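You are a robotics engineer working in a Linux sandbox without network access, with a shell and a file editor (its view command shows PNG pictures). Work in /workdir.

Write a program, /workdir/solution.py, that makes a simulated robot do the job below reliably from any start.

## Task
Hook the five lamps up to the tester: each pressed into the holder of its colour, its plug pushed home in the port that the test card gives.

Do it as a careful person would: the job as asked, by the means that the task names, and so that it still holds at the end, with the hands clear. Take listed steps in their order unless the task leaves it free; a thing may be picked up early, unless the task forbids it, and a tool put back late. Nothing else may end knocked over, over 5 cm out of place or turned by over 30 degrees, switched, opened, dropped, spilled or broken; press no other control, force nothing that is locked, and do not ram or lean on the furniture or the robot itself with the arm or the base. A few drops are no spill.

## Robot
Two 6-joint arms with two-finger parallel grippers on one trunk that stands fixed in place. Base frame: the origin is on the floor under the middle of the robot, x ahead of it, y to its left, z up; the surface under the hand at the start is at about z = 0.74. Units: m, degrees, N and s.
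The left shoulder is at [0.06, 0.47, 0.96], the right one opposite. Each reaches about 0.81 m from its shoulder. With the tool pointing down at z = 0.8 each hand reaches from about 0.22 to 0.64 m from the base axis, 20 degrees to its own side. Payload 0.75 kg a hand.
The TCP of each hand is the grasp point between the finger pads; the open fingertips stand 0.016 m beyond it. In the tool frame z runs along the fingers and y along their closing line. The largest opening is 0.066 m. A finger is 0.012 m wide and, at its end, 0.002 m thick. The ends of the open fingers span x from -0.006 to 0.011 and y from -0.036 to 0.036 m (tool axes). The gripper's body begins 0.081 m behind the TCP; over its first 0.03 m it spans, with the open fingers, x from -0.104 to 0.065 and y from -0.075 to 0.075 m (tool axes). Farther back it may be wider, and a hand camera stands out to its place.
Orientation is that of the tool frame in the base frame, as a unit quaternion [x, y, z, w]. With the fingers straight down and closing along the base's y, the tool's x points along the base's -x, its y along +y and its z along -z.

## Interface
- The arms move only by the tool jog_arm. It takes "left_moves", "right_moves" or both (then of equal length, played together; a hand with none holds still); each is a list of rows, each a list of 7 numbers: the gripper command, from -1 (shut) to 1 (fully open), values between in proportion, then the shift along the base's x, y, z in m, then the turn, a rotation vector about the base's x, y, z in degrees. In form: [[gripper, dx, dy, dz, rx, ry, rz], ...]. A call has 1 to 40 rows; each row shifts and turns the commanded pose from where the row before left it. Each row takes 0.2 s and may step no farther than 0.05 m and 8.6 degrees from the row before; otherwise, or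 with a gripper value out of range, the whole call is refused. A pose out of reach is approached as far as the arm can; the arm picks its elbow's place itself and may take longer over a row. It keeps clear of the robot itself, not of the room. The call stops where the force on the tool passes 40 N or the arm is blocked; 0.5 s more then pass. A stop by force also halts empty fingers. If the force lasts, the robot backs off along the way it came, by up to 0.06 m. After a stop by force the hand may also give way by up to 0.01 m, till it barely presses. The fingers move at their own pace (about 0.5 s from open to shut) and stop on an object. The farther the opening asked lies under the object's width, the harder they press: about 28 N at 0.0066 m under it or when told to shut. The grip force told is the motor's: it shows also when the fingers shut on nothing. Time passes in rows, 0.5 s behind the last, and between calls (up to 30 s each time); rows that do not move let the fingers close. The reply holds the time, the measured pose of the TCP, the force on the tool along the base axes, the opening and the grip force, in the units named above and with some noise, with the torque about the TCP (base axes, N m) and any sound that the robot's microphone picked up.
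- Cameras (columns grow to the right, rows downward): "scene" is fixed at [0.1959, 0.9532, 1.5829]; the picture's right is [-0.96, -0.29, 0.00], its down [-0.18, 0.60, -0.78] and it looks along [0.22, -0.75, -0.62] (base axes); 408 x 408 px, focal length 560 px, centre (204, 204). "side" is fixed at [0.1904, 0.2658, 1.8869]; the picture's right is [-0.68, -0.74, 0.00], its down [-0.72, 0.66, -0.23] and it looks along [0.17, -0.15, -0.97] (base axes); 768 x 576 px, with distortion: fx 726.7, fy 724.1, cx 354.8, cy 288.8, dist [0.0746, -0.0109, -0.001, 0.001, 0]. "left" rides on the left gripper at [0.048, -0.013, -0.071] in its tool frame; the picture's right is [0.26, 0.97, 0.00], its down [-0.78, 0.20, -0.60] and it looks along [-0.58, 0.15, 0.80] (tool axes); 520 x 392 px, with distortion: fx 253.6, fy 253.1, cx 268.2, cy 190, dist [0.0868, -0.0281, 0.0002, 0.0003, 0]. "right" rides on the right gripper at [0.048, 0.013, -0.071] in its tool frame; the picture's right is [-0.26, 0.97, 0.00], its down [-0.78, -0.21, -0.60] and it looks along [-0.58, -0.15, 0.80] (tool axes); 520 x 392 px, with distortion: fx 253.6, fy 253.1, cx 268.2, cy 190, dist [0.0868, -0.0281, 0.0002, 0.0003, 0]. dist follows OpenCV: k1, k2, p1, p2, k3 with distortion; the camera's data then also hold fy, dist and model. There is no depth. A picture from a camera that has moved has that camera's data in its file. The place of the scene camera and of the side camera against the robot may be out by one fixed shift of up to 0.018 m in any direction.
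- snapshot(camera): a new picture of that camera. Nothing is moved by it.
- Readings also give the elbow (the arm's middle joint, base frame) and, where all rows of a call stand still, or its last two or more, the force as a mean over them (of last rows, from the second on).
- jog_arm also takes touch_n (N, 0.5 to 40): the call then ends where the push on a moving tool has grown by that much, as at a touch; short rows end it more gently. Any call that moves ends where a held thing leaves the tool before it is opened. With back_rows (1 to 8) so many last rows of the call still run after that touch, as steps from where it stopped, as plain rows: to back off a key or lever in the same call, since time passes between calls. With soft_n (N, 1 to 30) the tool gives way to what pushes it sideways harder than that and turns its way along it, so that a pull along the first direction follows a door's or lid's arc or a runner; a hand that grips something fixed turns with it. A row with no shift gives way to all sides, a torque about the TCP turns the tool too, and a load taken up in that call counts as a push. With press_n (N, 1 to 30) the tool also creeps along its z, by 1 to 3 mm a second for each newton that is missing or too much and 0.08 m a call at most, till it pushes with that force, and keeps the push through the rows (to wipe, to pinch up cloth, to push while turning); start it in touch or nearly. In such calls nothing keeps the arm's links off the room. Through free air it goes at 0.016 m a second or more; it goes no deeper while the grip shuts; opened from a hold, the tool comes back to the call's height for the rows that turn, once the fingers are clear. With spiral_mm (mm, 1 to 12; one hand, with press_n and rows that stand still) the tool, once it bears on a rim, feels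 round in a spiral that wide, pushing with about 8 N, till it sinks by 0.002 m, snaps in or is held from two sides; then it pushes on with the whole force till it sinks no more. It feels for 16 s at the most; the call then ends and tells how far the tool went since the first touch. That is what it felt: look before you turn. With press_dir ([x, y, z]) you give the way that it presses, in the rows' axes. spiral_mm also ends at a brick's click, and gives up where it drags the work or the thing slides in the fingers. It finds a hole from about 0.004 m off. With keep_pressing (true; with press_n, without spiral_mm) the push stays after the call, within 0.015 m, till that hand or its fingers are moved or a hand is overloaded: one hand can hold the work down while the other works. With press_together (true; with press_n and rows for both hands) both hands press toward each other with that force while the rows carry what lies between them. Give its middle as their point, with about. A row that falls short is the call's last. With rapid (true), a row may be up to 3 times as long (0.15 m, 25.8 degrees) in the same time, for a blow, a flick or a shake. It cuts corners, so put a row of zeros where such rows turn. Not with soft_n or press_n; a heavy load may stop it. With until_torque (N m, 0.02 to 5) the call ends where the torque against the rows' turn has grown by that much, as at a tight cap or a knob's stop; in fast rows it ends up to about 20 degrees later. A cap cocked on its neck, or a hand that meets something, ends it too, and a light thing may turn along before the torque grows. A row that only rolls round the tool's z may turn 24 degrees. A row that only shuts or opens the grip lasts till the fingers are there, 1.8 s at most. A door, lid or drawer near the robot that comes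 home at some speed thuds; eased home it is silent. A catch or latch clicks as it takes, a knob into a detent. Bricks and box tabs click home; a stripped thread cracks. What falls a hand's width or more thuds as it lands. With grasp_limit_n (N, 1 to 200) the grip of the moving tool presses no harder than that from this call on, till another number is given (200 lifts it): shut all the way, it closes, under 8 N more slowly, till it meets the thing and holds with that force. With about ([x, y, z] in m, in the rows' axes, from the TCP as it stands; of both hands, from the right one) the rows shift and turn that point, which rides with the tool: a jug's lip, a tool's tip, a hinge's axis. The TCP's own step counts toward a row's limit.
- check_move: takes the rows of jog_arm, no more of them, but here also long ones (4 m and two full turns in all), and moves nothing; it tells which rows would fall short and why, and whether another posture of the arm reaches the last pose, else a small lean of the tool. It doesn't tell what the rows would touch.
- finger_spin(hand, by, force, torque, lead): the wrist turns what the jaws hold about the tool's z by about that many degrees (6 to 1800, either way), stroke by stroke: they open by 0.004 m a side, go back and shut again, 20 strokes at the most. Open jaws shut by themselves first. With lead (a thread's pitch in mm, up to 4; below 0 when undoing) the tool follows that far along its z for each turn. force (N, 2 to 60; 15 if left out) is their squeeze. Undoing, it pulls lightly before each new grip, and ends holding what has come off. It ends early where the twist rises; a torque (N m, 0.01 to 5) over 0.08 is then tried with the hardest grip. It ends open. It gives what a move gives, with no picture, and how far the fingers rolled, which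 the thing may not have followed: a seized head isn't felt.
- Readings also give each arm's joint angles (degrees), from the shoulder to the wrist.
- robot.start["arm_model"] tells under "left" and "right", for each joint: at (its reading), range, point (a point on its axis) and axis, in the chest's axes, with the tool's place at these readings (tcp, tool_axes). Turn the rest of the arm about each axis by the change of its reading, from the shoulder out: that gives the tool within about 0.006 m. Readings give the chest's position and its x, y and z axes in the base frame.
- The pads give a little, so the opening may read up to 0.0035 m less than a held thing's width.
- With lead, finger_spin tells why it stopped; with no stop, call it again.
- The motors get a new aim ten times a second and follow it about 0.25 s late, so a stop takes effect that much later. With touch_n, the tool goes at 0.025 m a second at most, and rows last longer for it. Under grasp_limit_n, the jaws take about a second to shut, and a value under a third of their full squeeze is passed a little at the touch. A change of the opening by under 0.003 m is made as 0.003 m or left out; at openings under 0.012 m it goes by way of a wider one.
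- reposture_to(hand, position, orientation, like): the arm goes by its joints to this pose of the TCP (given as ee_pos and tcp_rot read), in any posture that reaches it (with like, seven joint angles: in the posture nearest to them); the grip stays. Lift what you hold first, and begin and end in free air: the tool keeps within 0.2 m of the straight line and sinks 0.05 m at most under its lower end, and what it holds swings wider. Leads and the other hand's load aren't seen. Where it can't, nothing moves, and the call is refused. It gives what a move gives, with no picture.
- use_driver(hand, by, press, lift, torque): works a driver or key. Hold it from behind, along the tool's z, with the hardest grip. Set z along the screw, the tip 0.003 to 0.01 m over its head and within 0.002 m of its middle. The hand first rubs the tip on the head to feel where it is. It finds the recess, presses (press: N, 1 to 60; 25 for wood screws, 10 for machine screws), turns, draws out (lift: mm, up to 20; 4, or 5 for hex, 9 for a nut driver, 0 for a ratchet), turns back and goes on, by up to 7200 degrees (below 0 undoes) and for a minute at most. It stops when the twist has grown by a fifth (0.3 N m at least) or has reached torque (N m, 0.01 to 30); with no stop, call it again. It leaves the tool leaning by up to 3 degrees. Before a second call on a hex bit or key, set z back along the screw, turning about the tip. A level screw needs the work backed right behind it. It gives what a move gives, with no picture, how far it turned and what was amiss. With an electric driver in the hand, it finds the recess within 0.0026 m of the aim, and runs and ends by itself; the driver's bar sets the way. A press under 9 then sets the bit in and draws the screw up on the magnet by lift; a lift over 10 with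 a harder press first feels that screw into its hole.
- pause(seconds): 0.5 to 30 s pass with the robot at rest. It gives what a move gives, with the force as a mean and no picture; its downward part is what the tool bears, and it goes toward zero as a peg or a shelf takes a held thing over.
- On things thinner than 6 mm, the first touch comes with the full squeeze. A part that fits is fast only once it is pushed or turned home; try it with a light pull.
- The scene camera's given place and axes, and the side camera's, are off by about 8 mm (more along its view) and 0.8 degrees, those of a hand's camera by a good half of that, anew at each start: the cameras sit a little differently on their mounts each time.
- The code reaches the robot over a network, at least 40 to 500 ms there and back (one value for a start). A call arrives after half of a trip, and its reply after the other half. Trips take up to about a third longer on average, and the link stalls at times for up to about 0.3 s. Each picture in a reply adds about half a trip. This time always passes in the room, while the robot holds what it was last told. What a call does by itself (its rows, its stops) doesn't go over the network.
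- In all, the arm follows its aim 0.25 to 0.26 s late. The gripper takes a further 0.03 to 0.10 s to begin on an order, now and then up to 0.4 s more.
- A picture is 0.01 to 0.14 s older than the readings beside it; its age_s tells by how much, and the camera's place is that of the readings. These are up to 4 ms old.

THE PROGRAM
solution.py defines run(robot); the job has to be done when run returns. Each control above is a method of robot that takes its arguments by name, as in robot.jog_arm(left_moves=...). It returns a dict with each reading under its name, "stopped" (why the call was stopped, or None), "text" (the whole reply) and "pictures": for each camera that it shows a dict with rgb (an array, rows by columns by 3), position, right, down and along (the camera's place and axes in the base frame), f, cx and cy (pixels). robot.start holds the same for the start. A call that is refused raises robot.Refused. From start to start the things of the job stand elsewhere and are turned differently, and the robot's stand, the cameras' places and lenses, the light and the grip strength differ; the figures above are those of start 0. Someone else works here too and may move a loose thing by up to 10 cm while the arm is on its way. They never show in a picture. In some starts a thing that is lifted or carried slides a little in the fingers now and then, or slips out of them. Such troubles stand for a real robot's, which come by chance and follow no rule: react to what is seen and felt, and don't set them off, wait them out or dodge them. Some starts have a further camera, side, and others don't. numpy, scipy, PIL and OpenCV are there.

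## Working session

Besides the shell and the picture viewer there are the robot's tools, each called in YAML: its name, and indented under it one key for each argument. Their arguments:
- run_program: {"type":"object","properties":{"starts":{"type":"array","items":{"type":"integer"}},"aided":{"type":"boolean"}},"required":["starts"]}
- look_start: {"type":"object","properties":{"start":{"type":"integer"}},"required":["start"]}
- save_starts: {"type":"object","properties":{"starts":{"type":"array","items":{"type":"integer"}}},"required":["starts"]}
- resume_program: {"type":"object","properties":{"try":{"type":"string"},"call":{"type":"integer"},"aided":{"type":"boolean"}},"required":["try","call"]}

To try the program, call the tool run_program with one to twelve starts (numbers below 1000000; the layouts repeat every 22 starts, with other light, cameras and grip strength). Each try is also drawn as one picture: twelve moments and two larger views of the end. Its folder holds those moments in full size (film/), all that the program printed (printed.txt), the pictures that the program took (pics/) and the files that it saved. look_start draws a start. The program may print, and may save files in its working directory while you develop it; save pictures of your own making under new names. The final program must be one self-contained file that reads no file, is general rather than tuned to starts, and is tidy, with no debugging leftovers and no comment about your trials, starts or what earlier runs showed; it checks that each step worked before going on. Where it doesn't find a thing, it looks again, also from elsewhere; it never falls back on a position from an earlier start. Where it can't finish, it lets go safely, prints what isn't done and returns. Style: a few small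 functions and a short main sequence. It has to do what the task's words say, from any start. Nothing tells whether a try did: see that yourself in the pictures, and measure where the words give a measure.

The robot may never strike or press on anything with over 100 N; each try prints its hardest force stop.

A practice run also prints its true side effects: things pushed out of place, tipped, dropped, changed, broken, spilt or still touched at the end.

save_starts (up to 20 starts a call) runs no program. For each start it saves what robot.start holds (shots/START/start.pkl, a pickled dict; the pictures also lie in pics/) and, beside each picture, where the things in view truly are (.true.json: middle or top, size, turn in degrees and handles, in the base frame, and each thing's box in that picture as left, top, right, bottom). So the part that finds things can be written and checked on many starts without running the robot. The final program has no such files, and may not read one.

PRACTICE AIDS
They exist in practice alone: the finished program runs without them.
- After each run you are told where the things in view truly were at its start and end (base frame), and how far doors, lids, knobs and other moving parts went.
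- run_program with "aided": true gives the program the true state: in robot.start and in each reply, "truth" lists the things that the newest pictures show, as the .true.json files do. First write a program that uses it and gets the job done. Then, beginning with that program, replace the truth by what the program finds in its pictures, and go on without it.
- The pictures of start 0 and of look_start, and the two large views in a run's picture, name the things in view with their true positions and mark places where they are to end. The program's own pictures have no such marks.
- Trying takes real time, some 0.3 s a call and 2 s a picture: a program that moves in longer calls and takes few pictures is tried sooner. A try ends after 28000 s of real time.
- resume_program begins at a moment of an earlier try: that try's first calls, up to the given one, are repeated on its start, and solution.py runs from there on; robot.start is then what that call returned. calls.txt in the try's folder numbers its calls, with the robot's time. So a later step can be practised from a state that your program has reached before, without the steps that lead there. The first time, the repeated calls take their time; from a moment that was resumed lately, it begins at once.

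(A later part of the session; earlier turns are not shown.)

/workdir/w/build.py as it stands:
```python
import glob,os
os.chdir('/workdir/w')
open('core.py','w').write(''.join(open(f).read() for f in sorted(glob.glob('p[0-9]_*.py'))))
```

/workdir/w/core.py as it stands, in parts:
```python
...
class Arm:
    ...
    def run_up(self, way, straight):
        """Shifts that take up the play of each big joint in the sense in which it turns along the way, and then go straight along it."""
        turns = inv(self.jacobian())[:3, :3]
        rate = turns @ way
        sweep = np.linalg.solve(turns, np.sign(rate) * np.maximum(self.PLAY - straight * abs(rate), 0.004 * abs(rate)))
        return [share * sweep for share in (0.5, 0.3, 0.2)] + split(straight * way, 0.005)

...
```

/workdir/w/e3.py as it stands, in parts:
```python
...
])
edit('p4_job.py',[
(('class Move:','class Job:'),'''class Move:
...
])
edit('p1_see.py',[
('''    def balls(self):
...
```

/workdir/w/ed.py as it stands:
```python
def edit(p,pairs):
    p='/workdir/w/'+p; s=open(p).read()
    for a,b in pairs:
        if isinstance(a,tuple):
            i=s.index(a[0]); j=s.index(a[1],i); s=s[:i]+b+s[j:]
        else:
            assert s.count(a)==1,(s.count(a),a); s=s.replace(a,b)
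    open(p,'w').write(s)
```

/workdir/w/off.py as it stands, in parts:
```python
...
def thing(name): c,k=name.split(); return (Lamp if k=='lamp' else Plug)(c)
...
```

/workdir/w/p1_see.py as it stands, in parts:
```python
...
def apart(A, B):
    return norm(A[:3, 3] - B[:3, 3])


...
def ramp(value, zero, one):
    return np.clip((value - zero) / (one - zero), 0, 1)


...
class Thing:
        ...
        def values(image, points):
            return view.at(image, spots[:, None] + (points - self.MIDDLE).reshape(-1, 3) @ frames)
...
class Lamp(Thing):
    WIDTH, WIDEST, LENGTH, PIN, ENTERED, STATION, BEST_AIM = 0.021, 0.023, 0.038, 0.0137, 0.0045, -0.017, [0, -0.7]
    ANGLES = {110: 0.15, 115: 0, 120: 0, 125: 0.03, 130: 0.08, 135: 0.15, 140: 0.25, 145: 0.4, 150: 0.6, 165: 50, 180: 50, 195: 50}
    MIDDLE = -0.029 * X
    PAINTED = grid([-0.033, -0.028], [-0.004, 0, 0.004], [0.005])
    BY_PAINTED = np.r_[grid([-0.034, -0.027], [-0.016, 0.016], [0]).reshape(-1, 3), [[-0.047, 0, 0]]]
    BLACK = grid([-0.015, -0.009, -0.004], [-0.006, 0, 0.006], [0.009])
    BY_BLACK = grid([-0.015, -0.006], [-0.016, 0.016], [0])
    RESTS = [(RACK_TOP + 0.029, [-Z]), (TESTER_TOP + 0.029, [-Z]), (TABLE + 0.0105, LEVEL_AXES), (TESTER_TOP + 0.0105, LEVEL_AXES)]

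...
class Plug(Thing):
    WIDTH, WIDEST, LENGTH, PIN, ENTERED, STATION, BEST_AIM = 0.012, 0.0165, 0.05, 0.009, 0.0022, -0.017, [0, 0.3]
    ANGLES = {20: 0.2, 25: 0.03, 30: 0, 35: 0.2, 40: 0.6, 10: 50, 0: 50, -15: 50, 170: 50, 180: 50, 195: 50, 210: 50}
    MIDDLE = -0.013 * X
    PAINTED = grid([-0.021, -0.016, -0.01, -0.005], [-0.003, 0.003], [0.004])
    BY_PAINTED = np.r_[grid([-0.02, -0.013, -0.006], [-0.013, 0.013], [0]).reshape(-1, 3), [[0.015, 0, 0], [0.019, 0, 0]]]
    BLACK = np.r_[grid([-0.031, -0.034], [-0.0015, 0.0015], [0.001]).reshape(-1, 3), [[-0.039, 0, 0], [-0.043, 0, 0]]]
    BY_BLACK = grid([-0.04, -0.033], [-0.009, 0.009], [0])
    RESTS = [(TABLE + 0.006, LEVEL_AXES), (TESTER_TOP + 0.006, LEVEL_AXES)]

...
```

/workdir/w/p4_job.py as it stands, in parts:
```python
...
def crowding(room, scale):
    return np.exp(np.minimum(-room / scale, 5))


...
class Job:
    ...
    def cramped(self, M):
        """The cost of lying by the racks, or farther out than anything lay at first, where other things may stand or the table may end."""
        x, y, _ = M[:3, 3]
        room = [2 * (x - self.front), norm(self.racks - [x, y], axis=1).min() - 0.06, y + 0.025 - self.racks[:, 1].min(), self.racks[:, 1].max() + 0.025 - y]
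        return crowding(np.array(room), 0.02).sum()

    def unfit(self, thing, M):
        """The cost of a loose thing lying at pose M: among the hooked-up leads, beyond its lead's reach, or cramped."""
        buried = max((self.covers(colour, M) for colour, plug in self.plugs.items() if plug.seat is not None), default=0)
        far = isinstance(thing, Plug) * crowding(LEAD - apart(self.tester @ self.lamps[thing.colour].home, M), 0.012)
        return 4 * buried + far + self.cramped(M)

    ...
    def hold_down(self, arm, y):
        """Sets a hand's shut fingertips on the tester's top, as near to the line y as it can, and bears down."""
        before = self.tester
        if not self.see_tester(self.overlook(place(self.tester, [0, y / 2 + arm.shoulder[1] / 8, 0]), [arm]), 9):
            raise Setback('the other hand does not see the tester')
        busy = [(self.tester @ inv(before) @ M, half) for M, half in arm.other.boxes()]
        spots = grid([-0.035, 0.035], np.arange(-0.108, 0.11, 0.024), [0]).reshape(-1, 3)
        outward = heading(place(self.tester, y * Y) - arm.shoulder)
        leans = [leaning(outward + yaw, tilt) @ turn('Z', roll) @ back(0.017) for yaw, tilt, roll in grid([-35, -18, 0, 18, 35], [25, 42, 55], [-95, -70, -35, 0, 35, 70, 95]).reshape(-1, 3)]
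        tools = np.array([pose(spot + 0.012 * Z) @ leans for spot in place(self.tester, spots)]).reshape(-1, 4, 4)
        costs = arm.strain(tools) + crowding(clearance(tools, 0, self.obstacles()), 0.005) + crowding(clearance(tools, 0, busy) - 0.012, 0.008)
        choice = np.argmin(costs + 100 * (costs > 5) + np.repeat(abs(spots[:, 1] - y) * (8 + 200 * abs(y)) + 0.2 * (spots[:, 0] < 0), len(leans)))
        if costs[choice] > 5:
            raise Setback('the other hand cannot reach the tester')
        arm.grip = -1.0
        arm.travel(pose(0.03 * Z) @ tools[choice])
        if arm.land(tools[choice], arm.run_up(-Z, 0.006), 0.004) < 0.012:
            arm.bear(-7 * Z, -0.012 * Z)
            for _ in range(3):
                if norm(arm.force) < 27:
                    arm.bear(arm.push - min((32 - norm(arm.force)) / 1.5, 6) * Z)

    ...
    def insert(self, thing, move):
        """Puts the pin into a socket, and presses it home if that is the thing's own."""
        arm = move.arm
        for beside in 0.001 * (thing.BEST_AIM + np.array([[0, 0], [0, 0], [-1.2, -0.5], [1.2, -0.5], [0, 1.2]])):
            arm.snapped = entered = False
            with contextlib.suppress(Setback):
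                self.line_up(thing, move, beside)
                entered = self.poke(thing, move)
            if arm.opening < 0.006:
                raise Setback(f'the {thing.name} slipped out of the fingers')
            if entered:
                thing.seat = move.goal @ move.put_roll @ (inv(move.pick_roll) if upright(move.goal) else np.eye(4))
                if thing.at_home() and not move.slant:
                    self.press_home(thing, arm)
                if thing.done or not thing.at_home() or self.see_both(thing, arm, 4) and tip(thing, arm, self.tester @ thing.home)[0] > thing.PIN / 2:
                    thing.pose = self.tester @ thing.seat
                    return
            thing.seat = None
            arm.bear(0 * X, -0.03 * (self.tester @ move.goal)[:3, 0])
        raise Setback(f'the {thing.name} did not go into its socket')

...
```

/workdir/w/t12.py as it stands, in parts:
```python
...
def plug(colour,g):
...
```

```bash
cd /workdir/w; python3 - <<'E'
from ed import edit
edit('p4_job.py',[
('''        """Puts the pin into a socket, and presses it home if that is the thing's own."""
        arm = move.arm
        for beside in 0.001 * (thing.BEST_AIM + np.array([[0, 0], [0, 0], [-1.2, -0.5], [1.2, -0.5], [0, 1.2]])):
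''','''        """Puts the pin into a socket, and presses it home if that is the thing's own. A pin tends to stray away from the shoulder."""
        arm = move.arm
        aims = np.array([[0, 0], [0.8, -0.3], [-1, -0.5], [1.8, -0.5], [0.3, 1.3]]) + [ramp(move.angle, 120, 145), thing.BEST_AIM]
        for beside in 0.001 * aims * [np.sign(arm.shoulder[1]), 1]:
'''),
('''among the hooked-up leads, beyond its lead's reach, or cramped."""''','''among the hooked-up leads, by a loose plug, beyond its lead's reach, or cramped."""'''),
("        return 4 * buried + far + self.cramped(M)","""        near = sum(crowding(apart(plug.pose, M) - 0.02, 0.02) for plug in self.plugs.values() if plug is not thing and plug.pose is not None)
        return 4 * buried + near + far + self.cramped(M)"""),
("arm.run_up(-Z, 0.006), 0.004) < 0.012:","arm.run_up(-Z, 0.006), 0.004) < 0.016:"),
])
edit('p1_see.py',[("-0.017, [0, -0.7]","-0.017, -1.0"),("-0.017, [0, 0.3]","-0.017, 0.2")])
E
python3 build.py; python3 lint.py; grep -h -B3 -A6 "cannot reach the tester" ../runs/043_*/log.txt | grep -v "fit " | cut -c1-170; cat t73.py
```

```text
finger_model unused {'eye'}
read_digits unused {'middle'}
unknown attrs set()
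never used set()
1432 lines, longest 190
 343   722    hold_down left y 96
 345   725     #72 look left [410.  75. 931.] [ 46.  19.  94.  11.  38. -20.]
 345   725     !! SETBACK the other hand cannot reach the tester
 351   736    brace 0.0 F [ 0.3  0.8 -6.4] at [-41. 231. 151.] [ 46.  19.  91.  10.  43. -20.]
 352   740    push FAIL 13.6N 5.1 5.6 6.4 9.1 12.5 (12.5 2.1 0.1) F [19 18 16 17]
 353   740    #73 look right [405. -62. 783.] [ 54.  41.  85. -19.  41.  58.]
 353   740    see_held -> [-1.2 -0.4 3.0 0.0 -7.5 -0.8]
--
  75   192    hold_down left y 96
  77   197     #24 look left [472.  50. 919.] [ 40.  34.  72.  22.  51. -45.]
  77   197     !! SETBACK the other hand cannot reach the tester
  82   208       > heard: snap
  84   212    brace 0.0 F [ 0.6  0.3 -5.5] at [-63. 231. 137.] [ 40.  34.  69.  21.  56. -43.]
  85   216    push SNAP 15.9N 4.8 6.2 7.2 8.4 9.6 11.1 (11.1 2.6 -0.1) F [15 15 16 25 21]
  87   219 mount =========== green lamp
  87   219  plan -> left cost 6.23 angle 140 skew 0 rolls 10,50 goal (0,96,2 h0 e-90)
  90   236   #25 look left [483.  91. 849.] [ 53.  35.  96. -78.  33. 105.]
--
  80   189    hold_down left y 96
  82   193     #25 look left [485.  61. 924.] [ 41.  32.  74.  13.  47. -25.]
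  82   193     !! SETBACK the other hand cannot reach the tester
  85   198       > heard: snap
  87   201    brace 0.0 F [-1.2  1.  -5.3] at [-39. 227. 147.] [ 41.  32.  71.  12.  51. -25.]
  88   205    push SNAP 11.3N 4.6 5.6 5.7 9.4 (9.4 0.0 -0.2) F [12 26 23]
  90   208 mount =========== blue lamp
  90   208  plan -> right cost 0.61 angle 115 skew 0 rolls 10,10 goal (0,-48,2 h0 e-90)
  93   213   #26 look right [ 598. -412.  876.] [ 10.  28.  89. -15.  40.  29.]
from off import *
def cases(pat):
  for run in runs(pat):
    F=fits(run); n=0; last={}
    for l in open(f'/workdir/runs/{run}/log.txt'):
        t=l[10:].strip()
        if t.startswith('#'): n=int(t.split()[0][1:]); last[t.split()[2]]=n
        if t.startswith('mount ='): c=int(l[:4]); name=t.split()[-2]
        if t.startswith('hold_down') and '->' not in t:
            side=t.split()[1]; y=float(t.split()[3])/1000
            job=pickle.load(open(f'/workdir/runs/{run}/state_{c}.pkl','rb')); arm=job.arms[side=='right']; o=arm.other
            m=last[o.side]; o.pose=pickle.load(open(f'/workdir/runs/{run}/looks/{m:03d}.pkl','rb'))['tool']; o.joints=q=o.solve(o.pose[None])[0]
            M=np.eye(4)
            for a,p,d in list(zip(o.axes,o.points,q-o.zero))[:2]: R=Rotation.from_rotvec(a*d).as_matrix(); M=M@pose(p-R@p,R)
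            o.elbow=place(M,o.points[2])
            T=lambda k:max([x for x in F if x[0]==k and x[1]=='tester'],key=lambda x:x[5],default=[None]*6)[4]
            if T(n+1) is None or T(m) is None: continue
            yield run,name,job,arm,y,T(m),T(n+1)
if __name__=='__main__':
  for run,name,job,arm,y,T0,T1 in cases(sys.argv[1]):
    busy=[(inv(T0)@M,h) for M,h in arm.other.boxes()]; job.tester=T1; self=job
    for t in job.things:
        if t.seat is not None: t.pose=T1@t.seat
    spots = grid([-0.035, 0.035], np.arange(-0.108, 0.11, 0.024), [0]).reshape(-1, 3)
    outward = heading(place(self.tester, y * Y) - arm.shoulder)
    L=grid([-35,-18, 0, 18,35], [25, 42, 55], [-95,-70, -35, 0, 35,70, 95]).reshape(-1, 3)
    leans = [leaning(outward + yaw, tilt) @ turn('Z', roll) @ back(0.017) for yaw, tilt, roll in L]
    tools = np.array([pose(spot + 0.012 * Z) @ leans for spot in place(self.tester, spots)]).reshape(-1, 4, 4)
    a,b,c=arm.strain(tools), crowding(clearance(tools, 0, self.obstacles()), 0.005), clearance(inv(self.tester) @ tools, 0, busy)
    costs=a+b+crowding(c - 0.012, 0.008); d=np.repeat(abs(spots[:, 1] - y),len(leans))
    i = np.argmin(costs + d * (8 + 200 * abs(y)) + np.repeat(0.2 * (spots[:, 0] < 0), len(leans)))
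    j = np.argmin(costs + 100*(costs>4)+ d * (8 + 200 * abs(y)) + np.repeat(0.2 * (spots[:, 0] < 0), len(leans)))
    f=lambda i:f'{a[i]:.1f}+{b[i]:.1f}+({c[i]*1000:.0f}mm) d{d[i]*1000:.0f} x{spots[i//len(leans),0]*1000:.0f} {L[i%len(leans)]}'
    if abs(y)>.04 and y*arm.shoulder[1]>0: print(run[9:],name[0],arm.side[0],int(y*1000),ps(T1),f(i),'|',f(j) if j!=i else '')
```

```bash
cd /workdir/w; python3 t73.py '043*'; python3 t73.py '039_start14[24]'; ls ../runs/043_start158/film
```

```text
158 r l 96 (477,-151,787 h4 e1) 0.3+0.1+(-697mm) d12 x-35 [  0  25 -95] | 
158 b l 48 (485,-147,784 h2 e0) 0.6+0.1+(-727mm) d12 x-35 [18 42 95] | 
159 w r -96 (436,-13,804 h-8 e1) 0.1+0.1+(-694mm) d12 x35 [35 25 95] | 
159 g r -48 (436,-16,802 h-9 e1) 0.2+0.1+(-694mm) d12 x35 [-35  25 -95] | 
159 b l 48 (427,-17,791 h-8 e1) 0.2+0.1+(-699mm) d12 x35 [-18  25  95] | 
162 r l 96 (470,-116,802 h-4 e2) 0.2+0.1+(-694mm) d12 x-35 [18 25 95] | 
162 b l 48 (471,-119,798 h-4 e2) 0.4+0.1+(-722mm) d12 x-35 [35 42 95] | 
164 r l 96 (482,-163,781 h-9 e1) 0.5+0.1+(-732mm) d12 x-35 [-35  42 -95] | 
164 b l 48 (486,-166,787 h-9 e1) 0.8+0.1+(-731mm) d12 x-35 [-18  42 -95] | 
166 r l 96 (595,-160,819 h17 e-3) 0.8+0.1+(-723mm) d12 x-35 [ 0 42 95] | 
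166 b l 48 (584,-165,817 h16 e-3) 1.1+0.1+(-752mm) d36 x-35 [18 55 95] | 
167 g r -48 (445,-19,798 h-10 e1) 0.1+0.1+(-699mm) d12 x35 [35 25 70] | 
167 r l 96 (442,-28,798 h-13 e0) 0.2+0.1+(-724mm) d12 x35 [-35  42 -95] | 
167 w r -96 (443,-20,796 h-10 e1) 0.1+0.1+(-697mm) d12 x35 [35 25 95] | 
167 b l 48 (445,-25,799 h-13 e1) 0.3+0.1+(-696mm) d12 x35 [-18  25  95] | 
168 w r -96 (502,54,794 h-10 e-1) 0.2+0.1+(-698mm) d12 x35 [ 0 25 95] | 
168 g r -48 (503,56,790 h-10 e-3) 0.3+0.1+(-697mm) d12 x-35 [  0  25 -95] | 
170 g r -48 (419,18,794 h3 e1) 0.2+0.1+(-695mm) d12 x35 [-18  25  95] | 
170 b l 48 (419,12,797 h-0 e2) 0.1+0.2+(-699mm) d12 x35 [-35  25 -70] | 
170 w r -96 (419,18,796 h3 e1) 0.1+0.1+(-696mm) d12 x35 [35 25 95] | 
172 r l 96 (525,-51,819 h-0 e1) 0.4+0.1+(-743mm) d12 x35 [-35  55 -95] | 
172 b l 48 (521,-52,817 h-0 e0) 0.2+0.1+(-690mm) d12 x-35 [ 0 25 95] | 
174 r l 96 (495,-141,792 h2 e-0) 0.4+0.1+(-727mm) d12 x-35 [-35  42 -95] | 
174 b l 48 (497,-138,789 h2 e-0) 0.6+0.1+(-727mm) d12 x-35 [18 42 95] | 
175 r l 96 (506,4,792 h1 e1) 0.2+0.1+(-697mm) d12 x35 [-18  25 -95] | 
175 b l 48 (508,4,795 h0 e1) 0.3+0.1+(-697mm) d12 x35 [ 0 25 95] | 
142 r l 96 (483,-164,781 h-9 e1) 0.5+0.1+(-732mm) d12 x-35 [-35  42 -95] | 
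142 b l 48 (493,-165,786 h-14 e1) 0.8+0.1+(-731mm) d12 x-35 [-18  42 -95] | 
144 r l 96 (594,-162,818 h17 e-3) 0.8+0.1+(-723mm) d12 x-35 [ 0 42 95] | 
144 b l 48 (586,-165,817 h14 e-3) 1.1+0.1+(-752mm) d36 x-35 [18 55 95] | 
00_0s.png
01_46s.png
02_83s.png
03_121s.png
04_159s.png
05_231s.png
06_292s.png
07_418s.png
08_519s.png
09_719s.png
10_842s.png
11_948s.png
```

```bash
cd /workdir && python3 w/build.py && python3 w/lint.py; wc -l w/core.py w/p*.py; cat w/p4_job.py
```

```text
finger_model unused {'eye'}
read_digits unused {'middle'}
unknown attrs set()
never used set()
1432 lines, longest 190
  1431 w/core.py
   493 w/p1_see.py
    73 w/p2_card.py
   189 w/p3_arm.py
   676 w/p4_job.py
  2862 total


# ---------------------------------------------------------------- planning

CHEST_FRONT, CHEST_TOP, TIP_RADIUS = 0.192, 0.843, 0.0025
BODY = pose(), [CHEST_FRONT, 0.6, CHEST_TOP]
AREA = list(grid([0.25, 0.37, 0.49, 0.61], np.arange(-0.45, 0.46, 0.15)).reshape(-1, 2))


def hand_points(opening):
    """Points along the gripper's outermost edges, in the tool's frame."""
    y = opening / 2
    edges = [([-0.004, y + 0.001, 0.017], [-0.028, y + 0.008, -0.06]), ([0.01, y + 0.002, 0.017], [0.02, y + 0.026, -0.03]),
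             ([0.02, y + 0.026, -0.03], [0.02, 0.078, -0.075]), ([0.02, 0.078, -0.075], [-0.035, 0.078, -0.075]),
             ([-0.035, 0.078, -0.075], [-0.11, 0.02, -0.075]), ([0.03, 0.015, -0.055], [0.07, 0.025, -0.07]), ([0.07, 0.025, -0.07], [0.045, 0.03, -0.2]),
             ([-0.02, 0.078, -0.12], [-0.03, 0.045, -0.23])]
    half = np.vstack([np.linspace(a, b, 6) for a, b in edges])
    return np.vstack([half, half * [1, -1, 1]])


def clearance(tools, opening, boxes):
    """For each tool pose, the least distance from the hand to the boxes (pose of the middle, half sizes) and from its body to the table."""
    hand = hand_points(opening)
    points = hand @ tools[:, :3, :3].swapaxes(1, 2) + tools[:, None, :3, 3]
    beyond = np.array([abs(place(inv(M), points)) - half for M, half in boxes])
    over_table = points[:, hand[:, 2] < -0.05, 2].min(1) - TABLE - 0.012
    return np.minimum((norm(np.maximum(beyond, 0), axis=3) + np.minimum(beyond.max(3), 0)).min((0, 2)), over_table)


def crowding(room, scale):
    return np.exp(np.minimum(-room / scale, 5))


def in_socket(goal):
    return goal[2, 3] > -0.04


def tip(thing, arm, socket):
    """Where the round tip of a held thing's pin is, in a socket's frame."""
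    return place(inv(socket) @ arm.pose @ arm.held, (thing.PIN - TIP_RADIUS) * X) + TIP_RADIUS * X


def poised(thing, distance, slant):
    """The pose, in a socket's frame, of a thing whose tip stands this far before it."""
    return pose(-(distance + TIP_RADIUS) * X) @ turn('Y', slant) @ pose((TIP_RADIUS - thing.PIN) * X)


class Move:
    """One hand's way of taking a thing to a goal in the tester's frame: the angle of its grip, its roll at either end,
    the skew by which the closing fingers turn a thing that lies, and the slant at which the pin meets the socket."""

    def __init__(self, cost, arm, goal, angle, skew, pick_roll, put_roll):
        self.cost, self.arm, self.goal, self.angle, self.skew = cost, arm, goal, angle, skew
        self.pick_roll, self.put_roll, self.slant = turn('X', pick_roll), turn('X', put_roll), 0

    def grip(self, thing):
        return thing.swivel('Z', self.skew) @ self.pick_roll @ thing.grip(self.angle, not upright(thing.pose))


class Job:
    ROLLS = np.arange(-180, 180, 10)

    def __init__(self, robot):
        self.arms = left, right = Arm(robot, 'left'), Arm(robot, 'right')
        left.other, right.other = right, left
        self.lamps, self.plugs = ({colour: kind(colour) for colour in PAINT} for kind in (Lamp, Plug))
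        self.things = [*self.lamps.values(), *self.plugs.values()]
        self.tester = self.colours = self.racks = self.front = None
        self.booked = []

    def obstacles(self, but=None):
        """The robot's body, the tester, the lamps and the plugs in its ports, as boxes."""
        boxes = [BODY]
        if self.tester is not None:
            boxes.append((self.tester @ pose(-0.0275 * Z), [0.055, 0.13, 0.0275]))
        standing = [thing for thing in self.things if thing.pose is not None and (isinstance(thing, Lamp) or thing.seat is not None)]
        return boxes + [thing.box(thing.pose) for thing in standing if thing is not but]

    def effort(self, arm, tools, opening, thing=None, margin=0.012):
        """The cost of each tool pose, from the arm's posture and from what is near the hand."""
        busy = [] if arm.other.held is None else arm.other.boxes()
        return arm.strain(tools) + crowding(clearance(tools, opening, self.obstacles(thing) + busy), margin)

    def grip_costs(self, arm, thing, M, lying):
        """The cost of holding the thing at pose M, or a little farther from the shoulder, for each of its grips and each roll about its axis."""
        tools = M @ np.array([turn('X', roll) for roll in self.ROLLS]) @ np.array([thing.grip(angle, lying) for angle in thing.ANGLES])[:, None]
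        costs = (tools[..., 2, 1] / (0.25 if M[2, 3] < TABLE + 0.018 else 0.7)) ** 2 + 100 * (tools[..., 2, 2] > -0.45)
        costs[costs > 6] = 100
        tools, outward = tools[costs < 100], pose(0.012 * unit((M[:3, 3] - arm.shoulder) * [1, 1, 0]))
        booked = [thing.box(self.tester @ seat) for seat in self.booked if apart(self.tester @ seat, M) > 0.01]
        room = np.minimum(clearance(tools, thing.WIDTH + 0.018, self.obstacles(thing) + booked), clearance(tools @ back(0.06), 0.03, [BODY]))
        costs[costs < 100] += arm.strain(outward @ tools) + 0.5 * arm.strain(tools @ back(0.09)) + 0.6 * crowding(room, 0.004)
        return costs

    def best_move(self, thing, start, goal, arms=None):
        """The easiest way for one hand to take the thing from a pose to a goal. A lamp's lead should end up towards the robot,
        a plug's push should not have too long a lever on the shoulder, and a lamp that fell among other things is taken from straight above."""
        angles, end, moves = np.array(list(thing.ANGLES)), self.tester @ goal, []
        loose = not upright(start) and start[2, 3] < TABLE + 0.03 and (thing.seat is None or start is not thing.pose)
        liking = np.minimum(list(thing.ANGLES.values()), 50 if in_socket(goal) else 0.3)
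        if loose and isinstance(thing, Lamp):
            liking += 7 * min(self.cramped(start), 1) ** 2 * abs(np.sin(np.radians(angles)))
        first, last = self.ROLLS[:, None], self.ROLLS
        twist = upright(start) * (first / 60) ** 4 + upright(goal) * (((last - first) / 70) ** 2 + (last / 110) ** 2 + (last / 75) ** 4)
        corners = isinstance(thing, Plug) * 0.3 * (((first + 45) % 90 - 45) / 10) ** 2
        for arm in arms or self.arms:
            lever = in_socket(goal) * abs(np.cross(end[:3, 3] - arm.shoulder, end[:3, 0])[2])
            failed = sum(0.5 + 0.5 * (abs(move.angle - angles) < 8) for move in thing.failures[-4:] if move.arm is arm)
            put = self.grip_costs(arm, thing, end, not upright(start)) + (liking + failed)[:, None] + crowding(0.62 - lever, 0.05)
            for skew in (0, -13, 13, -26, 26) if loose else (0,):
                pick = self.grip_costs(arm, thing, start @ thing.swivel('Z', skew), not upright(start)) + (skew / 45) ** 2
                cost = pick[:, :, None] + put[:, None] + twist + corners
                a, i, j = np.unravel_index(cost.argmin(), cost.shape)
                moves.append(Move(cost.min(), arm, goal, angles[a], skew, self.ROLLS[i], self.ROLLS[j]))
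        return min(moves, key=lambda move: move.cost)

    def by_way_of(self, thing, stop):
        """The first of two moves that take a thing home with a stop on the way, at the cost of both."""
        move = self.best_move(thing, thing.pose, stop)
        move.cost += 1 + self.best_move(thing, self.tester @ stop, thing.home).cost
        if not in_socket(stop):
            move.cost += 0.5 + upright(thing.pose) + self.unfit(thing, self.tester @ stop)
        return move

    def free_holders(self, thing):
        taken = [lamp.seat for lamp in self.lamps.values() if lamp.seat is not None]
        return [holder(k) for k in range(5) if isinstance(thing, Lamp) and all(apart(holder(k), seat) > 0.01 for seat in taken)]

    def table_stops(self, thing):
        """The best places on the table to put a thing down for another grip."""
        spots = [pose([x, y, thing.WIDTH / 2 - 0.055]) for x, y in grid([-0.13, -0.18, -0.22], np.arange(-0.21, 0.22, 0.07)).reshape(-1, 2)]
        spots.sort(key=lambda spot: self.unfit(thing, self.tester @ spot) + 3 * abs((self.tester @ spot)[1, 3]))
        return [spot @ turn('Z', yaw) for spot in spots[:7] for yaw in (-50, 0, 50)]

    def plan(self, thing):
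        moves = [self.best_move(thing, thing.pose, thing.home)]
        for stops, worth_it in ((self.free_holders, 2), (self.table_stops, 3 + upright(thing.pose))):
            if min(move.cost for move in moves) > worth_it and not thing.at_home():
                moves += [self.by_way_of(thing, stop) for stop in stops(thing)]
        return min(moves, key=lambda move: move.cost)

    def covers(self, colour, M):
        """How likely the loop of this colour's lead, once it is hooked up, hangs over a loose thing at pose M."""
        if M is None:
            return 0.5
        x, y, _ = place(inv(self.tester) @ M, Plug.STATION * X)
        ends = sorted(things[colour].home[1, 3] for things in (self.lamps, self.plugs))
        return ramp(x, -0.23, -0.16) * ramp(abs(y - np.clip(y, *ends)), 0.09, 0.035)

    def cramped(self, M):
        """The cost of lying by the racks, or farther out than anything lay at first, where other things may stand or the table may end."""
        x, y, _ = M[:3, 3]
        room = [2 * (x - self.front), norm(self.racks - [x, y], axis=1).min() - 0.06, y + 0.025 - self.racks[:, 1].min(), self.racks[:, 1].max() + 0.025 - y]
        return crowding(np.array(room), 0.02).sum()

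    def unfit(self, thing, M):
        """The cost of a loose thing lying at pose M: among the hooked-up leads, by a loose plug, beyond its lead's reach, or cramped."""
        buried = max((self.covers(colour, M) for colour, plug in self.plugs.items() if plug.seat is not None), default=0)
        far = isinstance(thing, Plug) * crowding(LEAD - apart(self.tester @ self.lamps[thing.colour].home, M), 0.012)
        near = sum(crowding(apart(plug.pose, M) - 0.02, 0.02) for plug in self.plugs.values() if plug is not thing and plug.pose is not None)
        return 4 * buried + near + far + self.cramped(M)

    def order(self):
        """The order of the colours that leaves a free holder for each hand-over and buries no loose plug under a lead."""
        homes, costs = {colour: k for k, colour in enumerate(self.colours)}, {}
        self.booked = [holder(k) for k in range(5)]
        for (colour, lamp), k in itertools.product(self.lamps.items(), range(5)):
            costs[colour, k] = 0 if lamp.pose is None else (self.best_move(lamp, lamp.pose, lamp.home) if k == homes[colour] else self.by_way_of(lamp, holder(k))).cost
        self.booked = []

        def cost(order):
            moves = sum(min(costs[colour, homes[later]] for later in order[i:]) for i, colour in enumerate(order))
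            return moves + 1.5 * sum(self.covers(earlier, self.plugs[later].pose) for earlier, later in itertools.combinations(order, 2))
        return min(itertools.permutations(self.colours), key=cost)

    # ------------------------------------------------------------ looking

    def use(self, arm):
        """Sends idle hands other than this one out of the way."""
        for other in self.arms:
            if other is not arm and other.held is None and apart(other.pose, other.rest) > 0.05:
                other.travel(other.rest, 0.03)
        return arm

    def perch(self, spot, offset, arms, plumb=1.0):
        """The easiest way for a hand to stand at an offset (in its own axes) from a spot: the cost, the hand and its pose."""
        leans = grid(np.arange(-75, 76, 15), np.arange(0, 51, 10)).reshape(-1, 2)
        tools = np.array([pose(spot) @ leaning(*lean) @ pose(offset) for lean in leans])
        sights = tools[:, :3, :3] @ (arms[0].mount[:3, 3] + offset)
        past_body = spot[0] + sights[:, 0] / sights[:, 2] * (CHEST_TOP - spot[2]) - CHEST_FRONT
        liking = plumb * norm((leans - [0, 12]) / [60, 35], axis=1) ** 2 + crowding(past_body - 0.008, 0.01)
        arm, costs = min(((arm, self.effort(arm, tools, 0.066) + liking) for arm in arms), key=lambda item: item[1].min())
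        return costs.min(), arm, tools[costs.argmin()]

    def hover(self, spot, offset, arms):
        _, arm, tool = self.perch(spot, offset, arms)
        if arm.held is None:
            arm.grip = 1.0
        self.use(arm).travel(tool, 0.03)
        return arm

    def overlook(self, spot, arms=None, distance=0.18):
        return self.hover(spot, [0.04, 0, -distance], arms or self.arms).look()

    def see_tester(self, view, doubt, least=0.55):
        """Measures the tester anew, and with it what sits in it; tells whether it shows."""
        model = tester_model(self.colours, [ball for thing in self.things for ball in thing.balls()])

        def attempt(guess, doubt):
            M, share = fit(view, model, guess, [doubt] * 3 + [doubt / 3] * 3, least)
            return (M, share) if M is None or abs(M[2, 3] - TESTER_TOP) < 0.04 and M[2, 2] > 0.975 else (None, 0)
        M, share = attempt(self.tester, doubt)
        for seek in (lambda: swing_tester(view, self.tester, self.colours), lambda: spot_tester(view, self.colours)[0]):
            guess = seek() if share < 0.65 else None
            if guess is not None:
                M, share = max((M, share), attempt(guess, 8.5), key=lambda item: item[1])
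        if M is not None:
            self.tester = M
            for thing in self.things:
                thing.pose = thing.pose if thing.seat is None else M @ thing.seat
        return M is not None

    def find_tester(self, arms=None):
        middle = np.array([0.5, -0.03, TESTER_TOP]) if self.tester is None else self.tester[:3, 3]
        for shift in ([0, 0], [-0.09, 0], [0.06, -0.1], [0.06, 0.1], [-0.07, -0.12], [-0.07, 0.12], [0.1, 0], [-0.16, 0]):
            view = self.overlook(middle + [*shift, 0] + 0.03 * X, arms, 0.22)
            guess, colours = spot_tester(view, self.colours)
            if guess is not None:
                self.tester, self.colours = guess, colours
                if self.see_tester(view, 7):
                    return view
        raise Setback('the tester was not found')

    def read_card(self):
        """The port (from 0) for each colour. The fingers hide part of the card, so its two columns are read from different places."""
        colours = digits = None
        for ahead, side in itertools.product((0.12, 0.07, 0.17), (-0.13, 0.13, -0.2, 0.2, -0.06, 0.06)):
            if (digits if side < 0 else colours) is None:
                view = self.overlook(self.tester[:3, 3] + [ahead, side, 0], distance=0.22)
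                faces = [card_face(view, self.tester, yaw) for yaw in (0, -10, 10, -20, 20)]
                sure, reading = max((read_digits(*face) for face in faces), key=lambda item: item[0])
                digits = digits or (reading if sure > 0.45 else None)
                colours = colours or next(filter(None, (read_dots(*face) for face in faces)), None)
< truncated lines 256-416 >
....25, 0.205)):
                arm.travel(above(place(M, -drawn * X), high - lower)[2], 0.03)
            plug.pose = M

    def aim(self, thing, move, distance):
        """The tool's pose that has the pin this far before its socket."""
        return self.tester @ move.goal @ move.put_roll @ poised(thing, distance, move.slant) @ inv(move.arm.held)

    def see_both(self, thing, arm, doubt):
        """Measures the held thing and the tester in one picture; tells whether the tester shows."""
        view = arm.look()
        self.see_held(view, thing, arm)
        return self.see_tester(view, doubt, 0.4)

    def carry(self, thing, move):
        """Carries the thing to a place from which the hand can see all of the tester."""
        arm, attitude = move.arm, (move.goal @ move.put_roll @ thing.grip(move.angle, False))[:3, :3]
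        for _ in range(3):
            arm.travel(self.tester @ pose([-0.015, move.goal[1, 3], 0], attitude) @ back(0.12))
            before = self.tester
            if not self.see_both(thing, arm, 8):
                self.find_tester([arm])
            elif apart(before, self.tester) < 0.035:
                return
        raise Setback('the tester could not be made out')

    def reconsider(self, thing, move):
        """Suits the roll at the socket to the way the thing sits in the fingers. A lamp may also go in at a slant, or to another holder."""
        slants = range(-24, 25, 8) if upright(move.goal) else [0]
        options = list(itertools.product([move.goal] + self.free_holders(thing), range(-60, 61, 10), slants))
        tools = np.array([self.tester @ goal @ move.put_roll @ turn('X', roll) @ poised(thing, 0.012, slant) for goal, roll, slant in options]) @ inv(move.arm.held)
        costs = self.effort(move.arm, tools, thing.WIDTH, thing, 0.004) + crowding(-tools[:, 2, 2] - 0.45, 0.06)
        costs += [(roll / 30) ** 2 + 3 * (goal is not move.goal) + np.sqrt(abs(slant)) / 2.5 for goal, roll, slant in options]
        if costs.min() > 8:
            raise Setback(f'the {thing.name} sits askew in the fingers')
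        move.goal, roll, move.slant = options[costs.argmin()]
        move.put_roll = move.put_roll @ turn('X', roll)

    def line_up(self, thing, move, beside):
        """Brings the pin just before its socket, or as far beside that as asked. The readings' error changes
        on the way down, so the pin and the socket are measured again until the hand has all but got there."""
        arm = move.arm
        self.carry(thing, move)
        self.reconsider(thing, move)
        arm.go(pose(0.03 * Z) @ self.aim(thing, move, 0.012), 0.015)
        run_up = arm.run_up((self.tester @ move.goal)[:3, 0], 0.006)
        for doubt in (6, 4, 2.5, 2.5, 2.5):
            if not self.see_both(thing, arm, doubt) and doubt < 6:
                raise Setback('the tester does not show from near by')
            lookout = self.aim(thing, move, 0.006)
            step = gap(arm.pose, lookout)
            if norm(step[:3]) < 0.005 and norm(step[3:]) < np.radians(3):
                break
            if arm.strain(lookout[None])[0] > 5:
                raise Setback('the socket is out of reach')
            arm.land(lookout, run_up, 0.003)
        socket = self.tester @ move.goal
        for _ in range(4):
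            miss = np.r_[-0.002, beside] - tip(thing, arm, socket)
            if norm(miss * [0.5, 1, 1]) > 0.001:
                arm.step(socket[:3, :3] @ miss * (1 if norm(miss) > 0.0015 else 0.7), run_up)

    def straighten(self, thing, move):
        """Swings a slanting lamp back in the fingers: while its pin stands on the tester, the hand shifts till it slants the other way."""
        arm, socket = move.arm, self.tester @ move.goal @ move.put_roll
        for _ in range(4):
            self.see_held(arm.look(), thing, arm)
            if tip(thing, arm, socket)[0] > thing.ENTERED:
                break
            swing = arm.pose @ arm.held - socket @ turn('Y', -10 * np.sign(move.slant))
            arm.jog(split(0.025 * swing[:3, 0] * [1, 1, 0], 0.003))

    def poke(self, thing, move):
        """Moves the pin on gently and tells whether it has entered the socket."""
        arm, socket = move.arm, self.tester @ move.goal
        arm.jog(split(0.008 * socket[:3, 0], 0.003))
        arm.bear(4.5 * socket[:3, 0])
        if move.slant:
            self.straighten(thing, move)
        x, y, z = tip(thing, arm, socket)
        return x - 0.5 * np.hypot(y, z) > thing.ENTERED

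    def hold_down(self, arm, y):
        """Sets a hand's shut fingertips on the tester's top, as near to the line y as it can, and bears down."""
        before = self.tester
        if not self.see_tester(self.overlook(place(self.tester, [0, y / 2 + arm.shoulder[1] / 8, 0]), [arm]), 9):
            raise Setback('the other hand does not see the tester')
        busy = [(self.tester @ inv(before) @ M, half) for M, half in arm.other.boxes()]
        spots = grid([-0.035, 0.035], np.arange(-0.108, 0.11, 0.024), [0]).reshape(-1, 3)
        outward = heading(place(self.tester, y * Y) - arm.shoulder)
        leans = [leaning(outward + yaw, tilt) @ turn('Z', roll) @ back(0.017) for yaw, tilt, roll in grid([-35, -18, 0, 18, 35], [25, 42, 55], [-95, -70, -35, 0, 35, 70, 95]).reshape(-1, 3)]
        tools = np.array([pose(spot + 0.012 * Z) @ leans for spot in place(self.tester, spots)]).reshape(-1, 4, 4)
        costs = arm.strain(tools) + crowding(clearance(tools, 0, self.obstacles()), 0.005) + crowding(clearance(tools, 0, busy) - 0.012, 0.008)
        choice = np.argmin(costs + 100 * (costs > 5) + np.repeat(abs(spots[:, 1] - y) * (8 + 200 * abs(y)) + 0.2 * (spots[:, 0] < 0), len(leans)))
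        if costs[choice] > 5:
            raise Setback('the other hand cannot reach the tester')
        arm.grip = -1.0
        arm.travel(pose(0.03 * Z) @ tools[choice])
        if arm.land(tools[choice], arm.run_up(-Z, 0.006), 0.004) < 0.016:
            arm.bear(-7 * Z, -0.012 * Z)
            for _ in range(3):
                if norm(arm.force) < 27:
                    arm.bear(arm.push - min((32 - norm(arm.force)) / 1.5, 6) * Z)

    @contextlib.contextmanager
    def steadied(self, arm, y):
        """The tester would slide under a plug's push, so this hand holds it down meanwhile."""
        tester = self.tester
        with contextlib.suppress(Setback):
            self.hold_down(arm, y)
        self.tester = tester
        yield
        with contextlib.suppress(Setback):
            arm.bear(0 * Z, 0.03 * Z)
            arm.travel(arm.rest, 0.03)

    def press_home(self, thing, arm):
        """Pushes harder step by step, with a wiggle against the friction, till the thing snaps in or the hand has gone too far for that."""
        socket, start, aimed = self.tester @ thing.home, arm.pose, 0
        along, across, _ = socket[:3, :3].T
        deepest = max(1.3 * thing.PIN, tip(thing, arm, socket)[0] + 0.005)
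        wiggle = np.outer([1, 1, -1, -1, -1, -1, 1, 1], min(0.00125, 5 / arm.stiffness(across)) * across)
        with contextlib.nullcontext() if arm.snapped or upright(thing.home) else self.steadied(arm.other, thing.home[1, 3]), contextlib.suppress(Setback):
            for step in range(11):
                if arm.snapped or tip(thing, arm, socket)[0] > deepest:
                    break
                gone = np.clip(gap(start, arm.pose)[:3] @ along, aimed, thing.PIN / 2.5)
                more = np.clip((36 - norm(arm.force)) / 3, 0, 2.3) * (norm(arm.push) < 25)
                arm.bear(arm.push + more * unit(along - 0.25 * Z), (gone - aimed) * along, wiggle if step > 1 else ())
                aimed = gone
            arm.bear(0 * X)
        thing.snapped = thing.done = arm.snapped

    def let_go(self, arm):
        arm.held = None
        if arm.push.any():
            arm.bear(0 * X)
        if arm.grip == -1:
            arm.set_opening(arm.opening + 0.016)
        arm.jog(split(gap(arm.pose, arm.pose @ back(0.06)), 0.015))

    def set_down(self, thing, arm, stops):
        """Lays the thing down near the best of some stops, where the table is bare and it can be taken again, as flat as the grip allows."""
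        def best(places, costs=0):
            pitches = np.arange(0, 91, 15)
            rests = [pose(max((thing.PIN - thing.STATION) * np.sin(np.radians(pitch)) - thing.WIDTH / 2, 0) * Z) @ thing.swivel('YX', pitch, roll)
                     for roll in (0, 180) for pitch in pitches]
            tools = places[:, None] @ rests @ inv(arm.held)
            efforts = self.effort(arm, tools.reshape(-1, 4, 4), arm.opening, thing, 0.005).reshape(len(places), -1) + np.tile(pitches, 2) / 60
            costs += efforts.min(1) + [self.unfit(thing, M) for M in places]
            i = min(np.argsort(costs)[:10], key=lambda i: costs[i] + self.best_move(thing, places[i], thing.home).cost / 2)
            return places[i], tools[i, efforts[i].argmin()]
        stop = inv(self.tester) @ best(self.tester @ stops)[0]
        view = self.overlook(place(self.tester, stop[:3, 3]), [arm], 0.15)
        self.see_tester(view, 9)
        shifts = grid(np.arange(-0.04, 0.041, 0.02), np.arange(-0.06, 0.061, 0.02), [0]).reshape(-1, 3)
        places = np.array([self.tester @ pose(shift) @ stop for shift in shifts])
        around = grid(*2 * [np.linspace(-0.027, 0.027, 19)], [0]).reshape(-1, 3)
        M, tool = best(places, 6 * view.at(view.marks(), (places @ pose(thing.MIDDLE))[:, None, :3, 3] + around).mean(1) + norm(shifts, axis=1) / 0.15)
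        arm.travel(pose(0.03 * Z) @ tool)
        arm.land(pose(0.005 * Z) @ tool, arm.run_up(-Z, 0.006), 0.003)
        thing.pose = pointing(M[:3, 3], M[:3, 0])

    def insert(self, thing, move):
        """Puts the pin into a socket, and presses it home if that is the thing's own. A pin tends to stray away from the shoulder."""
        arm = move.arm
        aims = np.array([[0, 0], [0.8, -0.3], [-1, -0.5], [1.8, -0.5], [0.3, 1.3]]) + [ramp(move.angle, 120, 145), thing.BEST_AIM]
        for beside in 0.001 * aims * [np.sign(arm.shoulder[1]), 1]:
            arm.snapped = entered = False
            with contextlib.suppress(Setback):
                self.line_up(thing, move, beside)
                entered = self.poke(thing, move)
            if arm.opening < 0.006:
                raise Setback(f'the {thing.name} slipped out of the fingers')
            if entered:
                thing.seat = move.goal @ move.put_roll @ (inv(move.pick_roll) if upright(move.goal) else np.eye(4))
                if thing.at_home() and not move.slant:
                    self.press_home(thing, arm)
                if thing.done or not thing.at_home() or self.see_both(thing, arm, 4) and tip(thing, arm, self.tester @ thing.home)[0] > thing.PIN / 2:
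                    thing.pose = self.tester @ thing.seat
                    return
            thing.seat = None
            arm.bear(0 * X, -0.03 * (self.tester @ move.goal)[:3, 0])
        raise Setback(f'the {thing.name} did not go into its socket')

    def advance(self, thing, move):
        """Takes the gripped thing to the move's goal and lets it go there."""
        if thing.at_home():
            move.arm.snapped = False
            self.press_home(thing, move.arm)
        else:
            self.lift(thing, move.arm)
            if isinstance(thing, Lamp) and move.goal is thing.home:
                self.lay_out(thing, move.arm)
            if in_socket(move.goal):
                self.insert(thing, move)
            else:
                self.set_down(thing, move.arm, [move.goal])
        self.let_go(move.arm)

    def recover(self, thing):
        """After a setback, sets down what is still held loose and takes the hands away."""
        for arm in self.arms:
            if arm.held is not None and thing.seat is None:
                M = arm.pose @ arm.held
                thing.pose = pose([*M[:2, 3], TABLE])
                with contextlib.suppress(Setback):
                    if arm.opening > 0.006:
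                        arm.bear(0 * X, -0.025 * M[:3, 0])
                        self.set_down(thing, arm, self.table_stops(thing))
            with contextlib.suppress(Setback):
                if arm.held is not None or arm.pose[2, 3] < CLEAR - 0.07:
                    self.let_go(arm)

    def mount(self, thing):
        """Takes a thing home, in as many moves and attempts as that needs."""
        lost = isinstance(thing, Plug) or thing.pose is None or thing.handled
        for _ in range(8):
            move = None
            try:
                if thing.done or self.arms[0].time > PATIENCE or lost and not self.find(thing) or thing.done:
                    return
                move = self.plan(thing)
                move = self.approach(thing, move)
                self.pick(thing, move)
                self.advance(thing, move)
                lost = False
            except Setback as setback:
                print(f'{setback}; trying again')
                self.recover(thing)
                lost = True
            if move and (lost or thing.at_home()):
                thing.failures.append(move)

    def check(self):
        """Takes back the mark 'done' from each thing that doesn't show at home from any of several places,
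        and, if more were heard to pop out, from those that stand out the farthest."""
        doubted = [thing for thing in self.things if thing.done]
        for spot in ([-0.07, 0.06, 0], [-0.07, -0.06, 0], [-0.11, 0, 0], [-0.02, 0.12, 0], [-0.02, -0.12, 0]):
            if doubted:
                view = self.overlook(place(self.tester, spot), distance=0.15)
                if not self.see_tester(view, 9):
                    view = self.find_tester()
                doubted = [thing for thing in doubted if not (self.see_seated(view, thing) and thing.done)]
        for thing in doubted:
            thing.done = False
        for thing in sorted((thing for thing in self.things if thing.done), key=lambda thing: thing.proud)[self.arms[0].snaps:]:
            thing.done = thing.snapped = False


def run(robot):
    job = Job(robot)
    try:
        job.find_tester()
        ports = job.read_card()
        for k, colour in enumerate(job.colours):
            job.lamps[colour].home, job.plugs[colour].home = holder(k), port(ports[colour])
        job.survey()
        order = job.order()
        for _ in range(5):
            for colour in order:
                job.mount(job.lamps[colour])
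                if job.lamps[colour].done:
                    job.mount(job.plugs[colour])
            job.check()
            if all(thing.done for thing in job.things):
                break
    except Setback as setback:
        print(setback)
    with contextlib.suppress(Setback):
        job.use(None)
    missing = [thing.name for thing in job.things if not thing.done]
    print('Not done: ' + ', '.join(missing) if missing else 'All five lamps are hooked up.')
```

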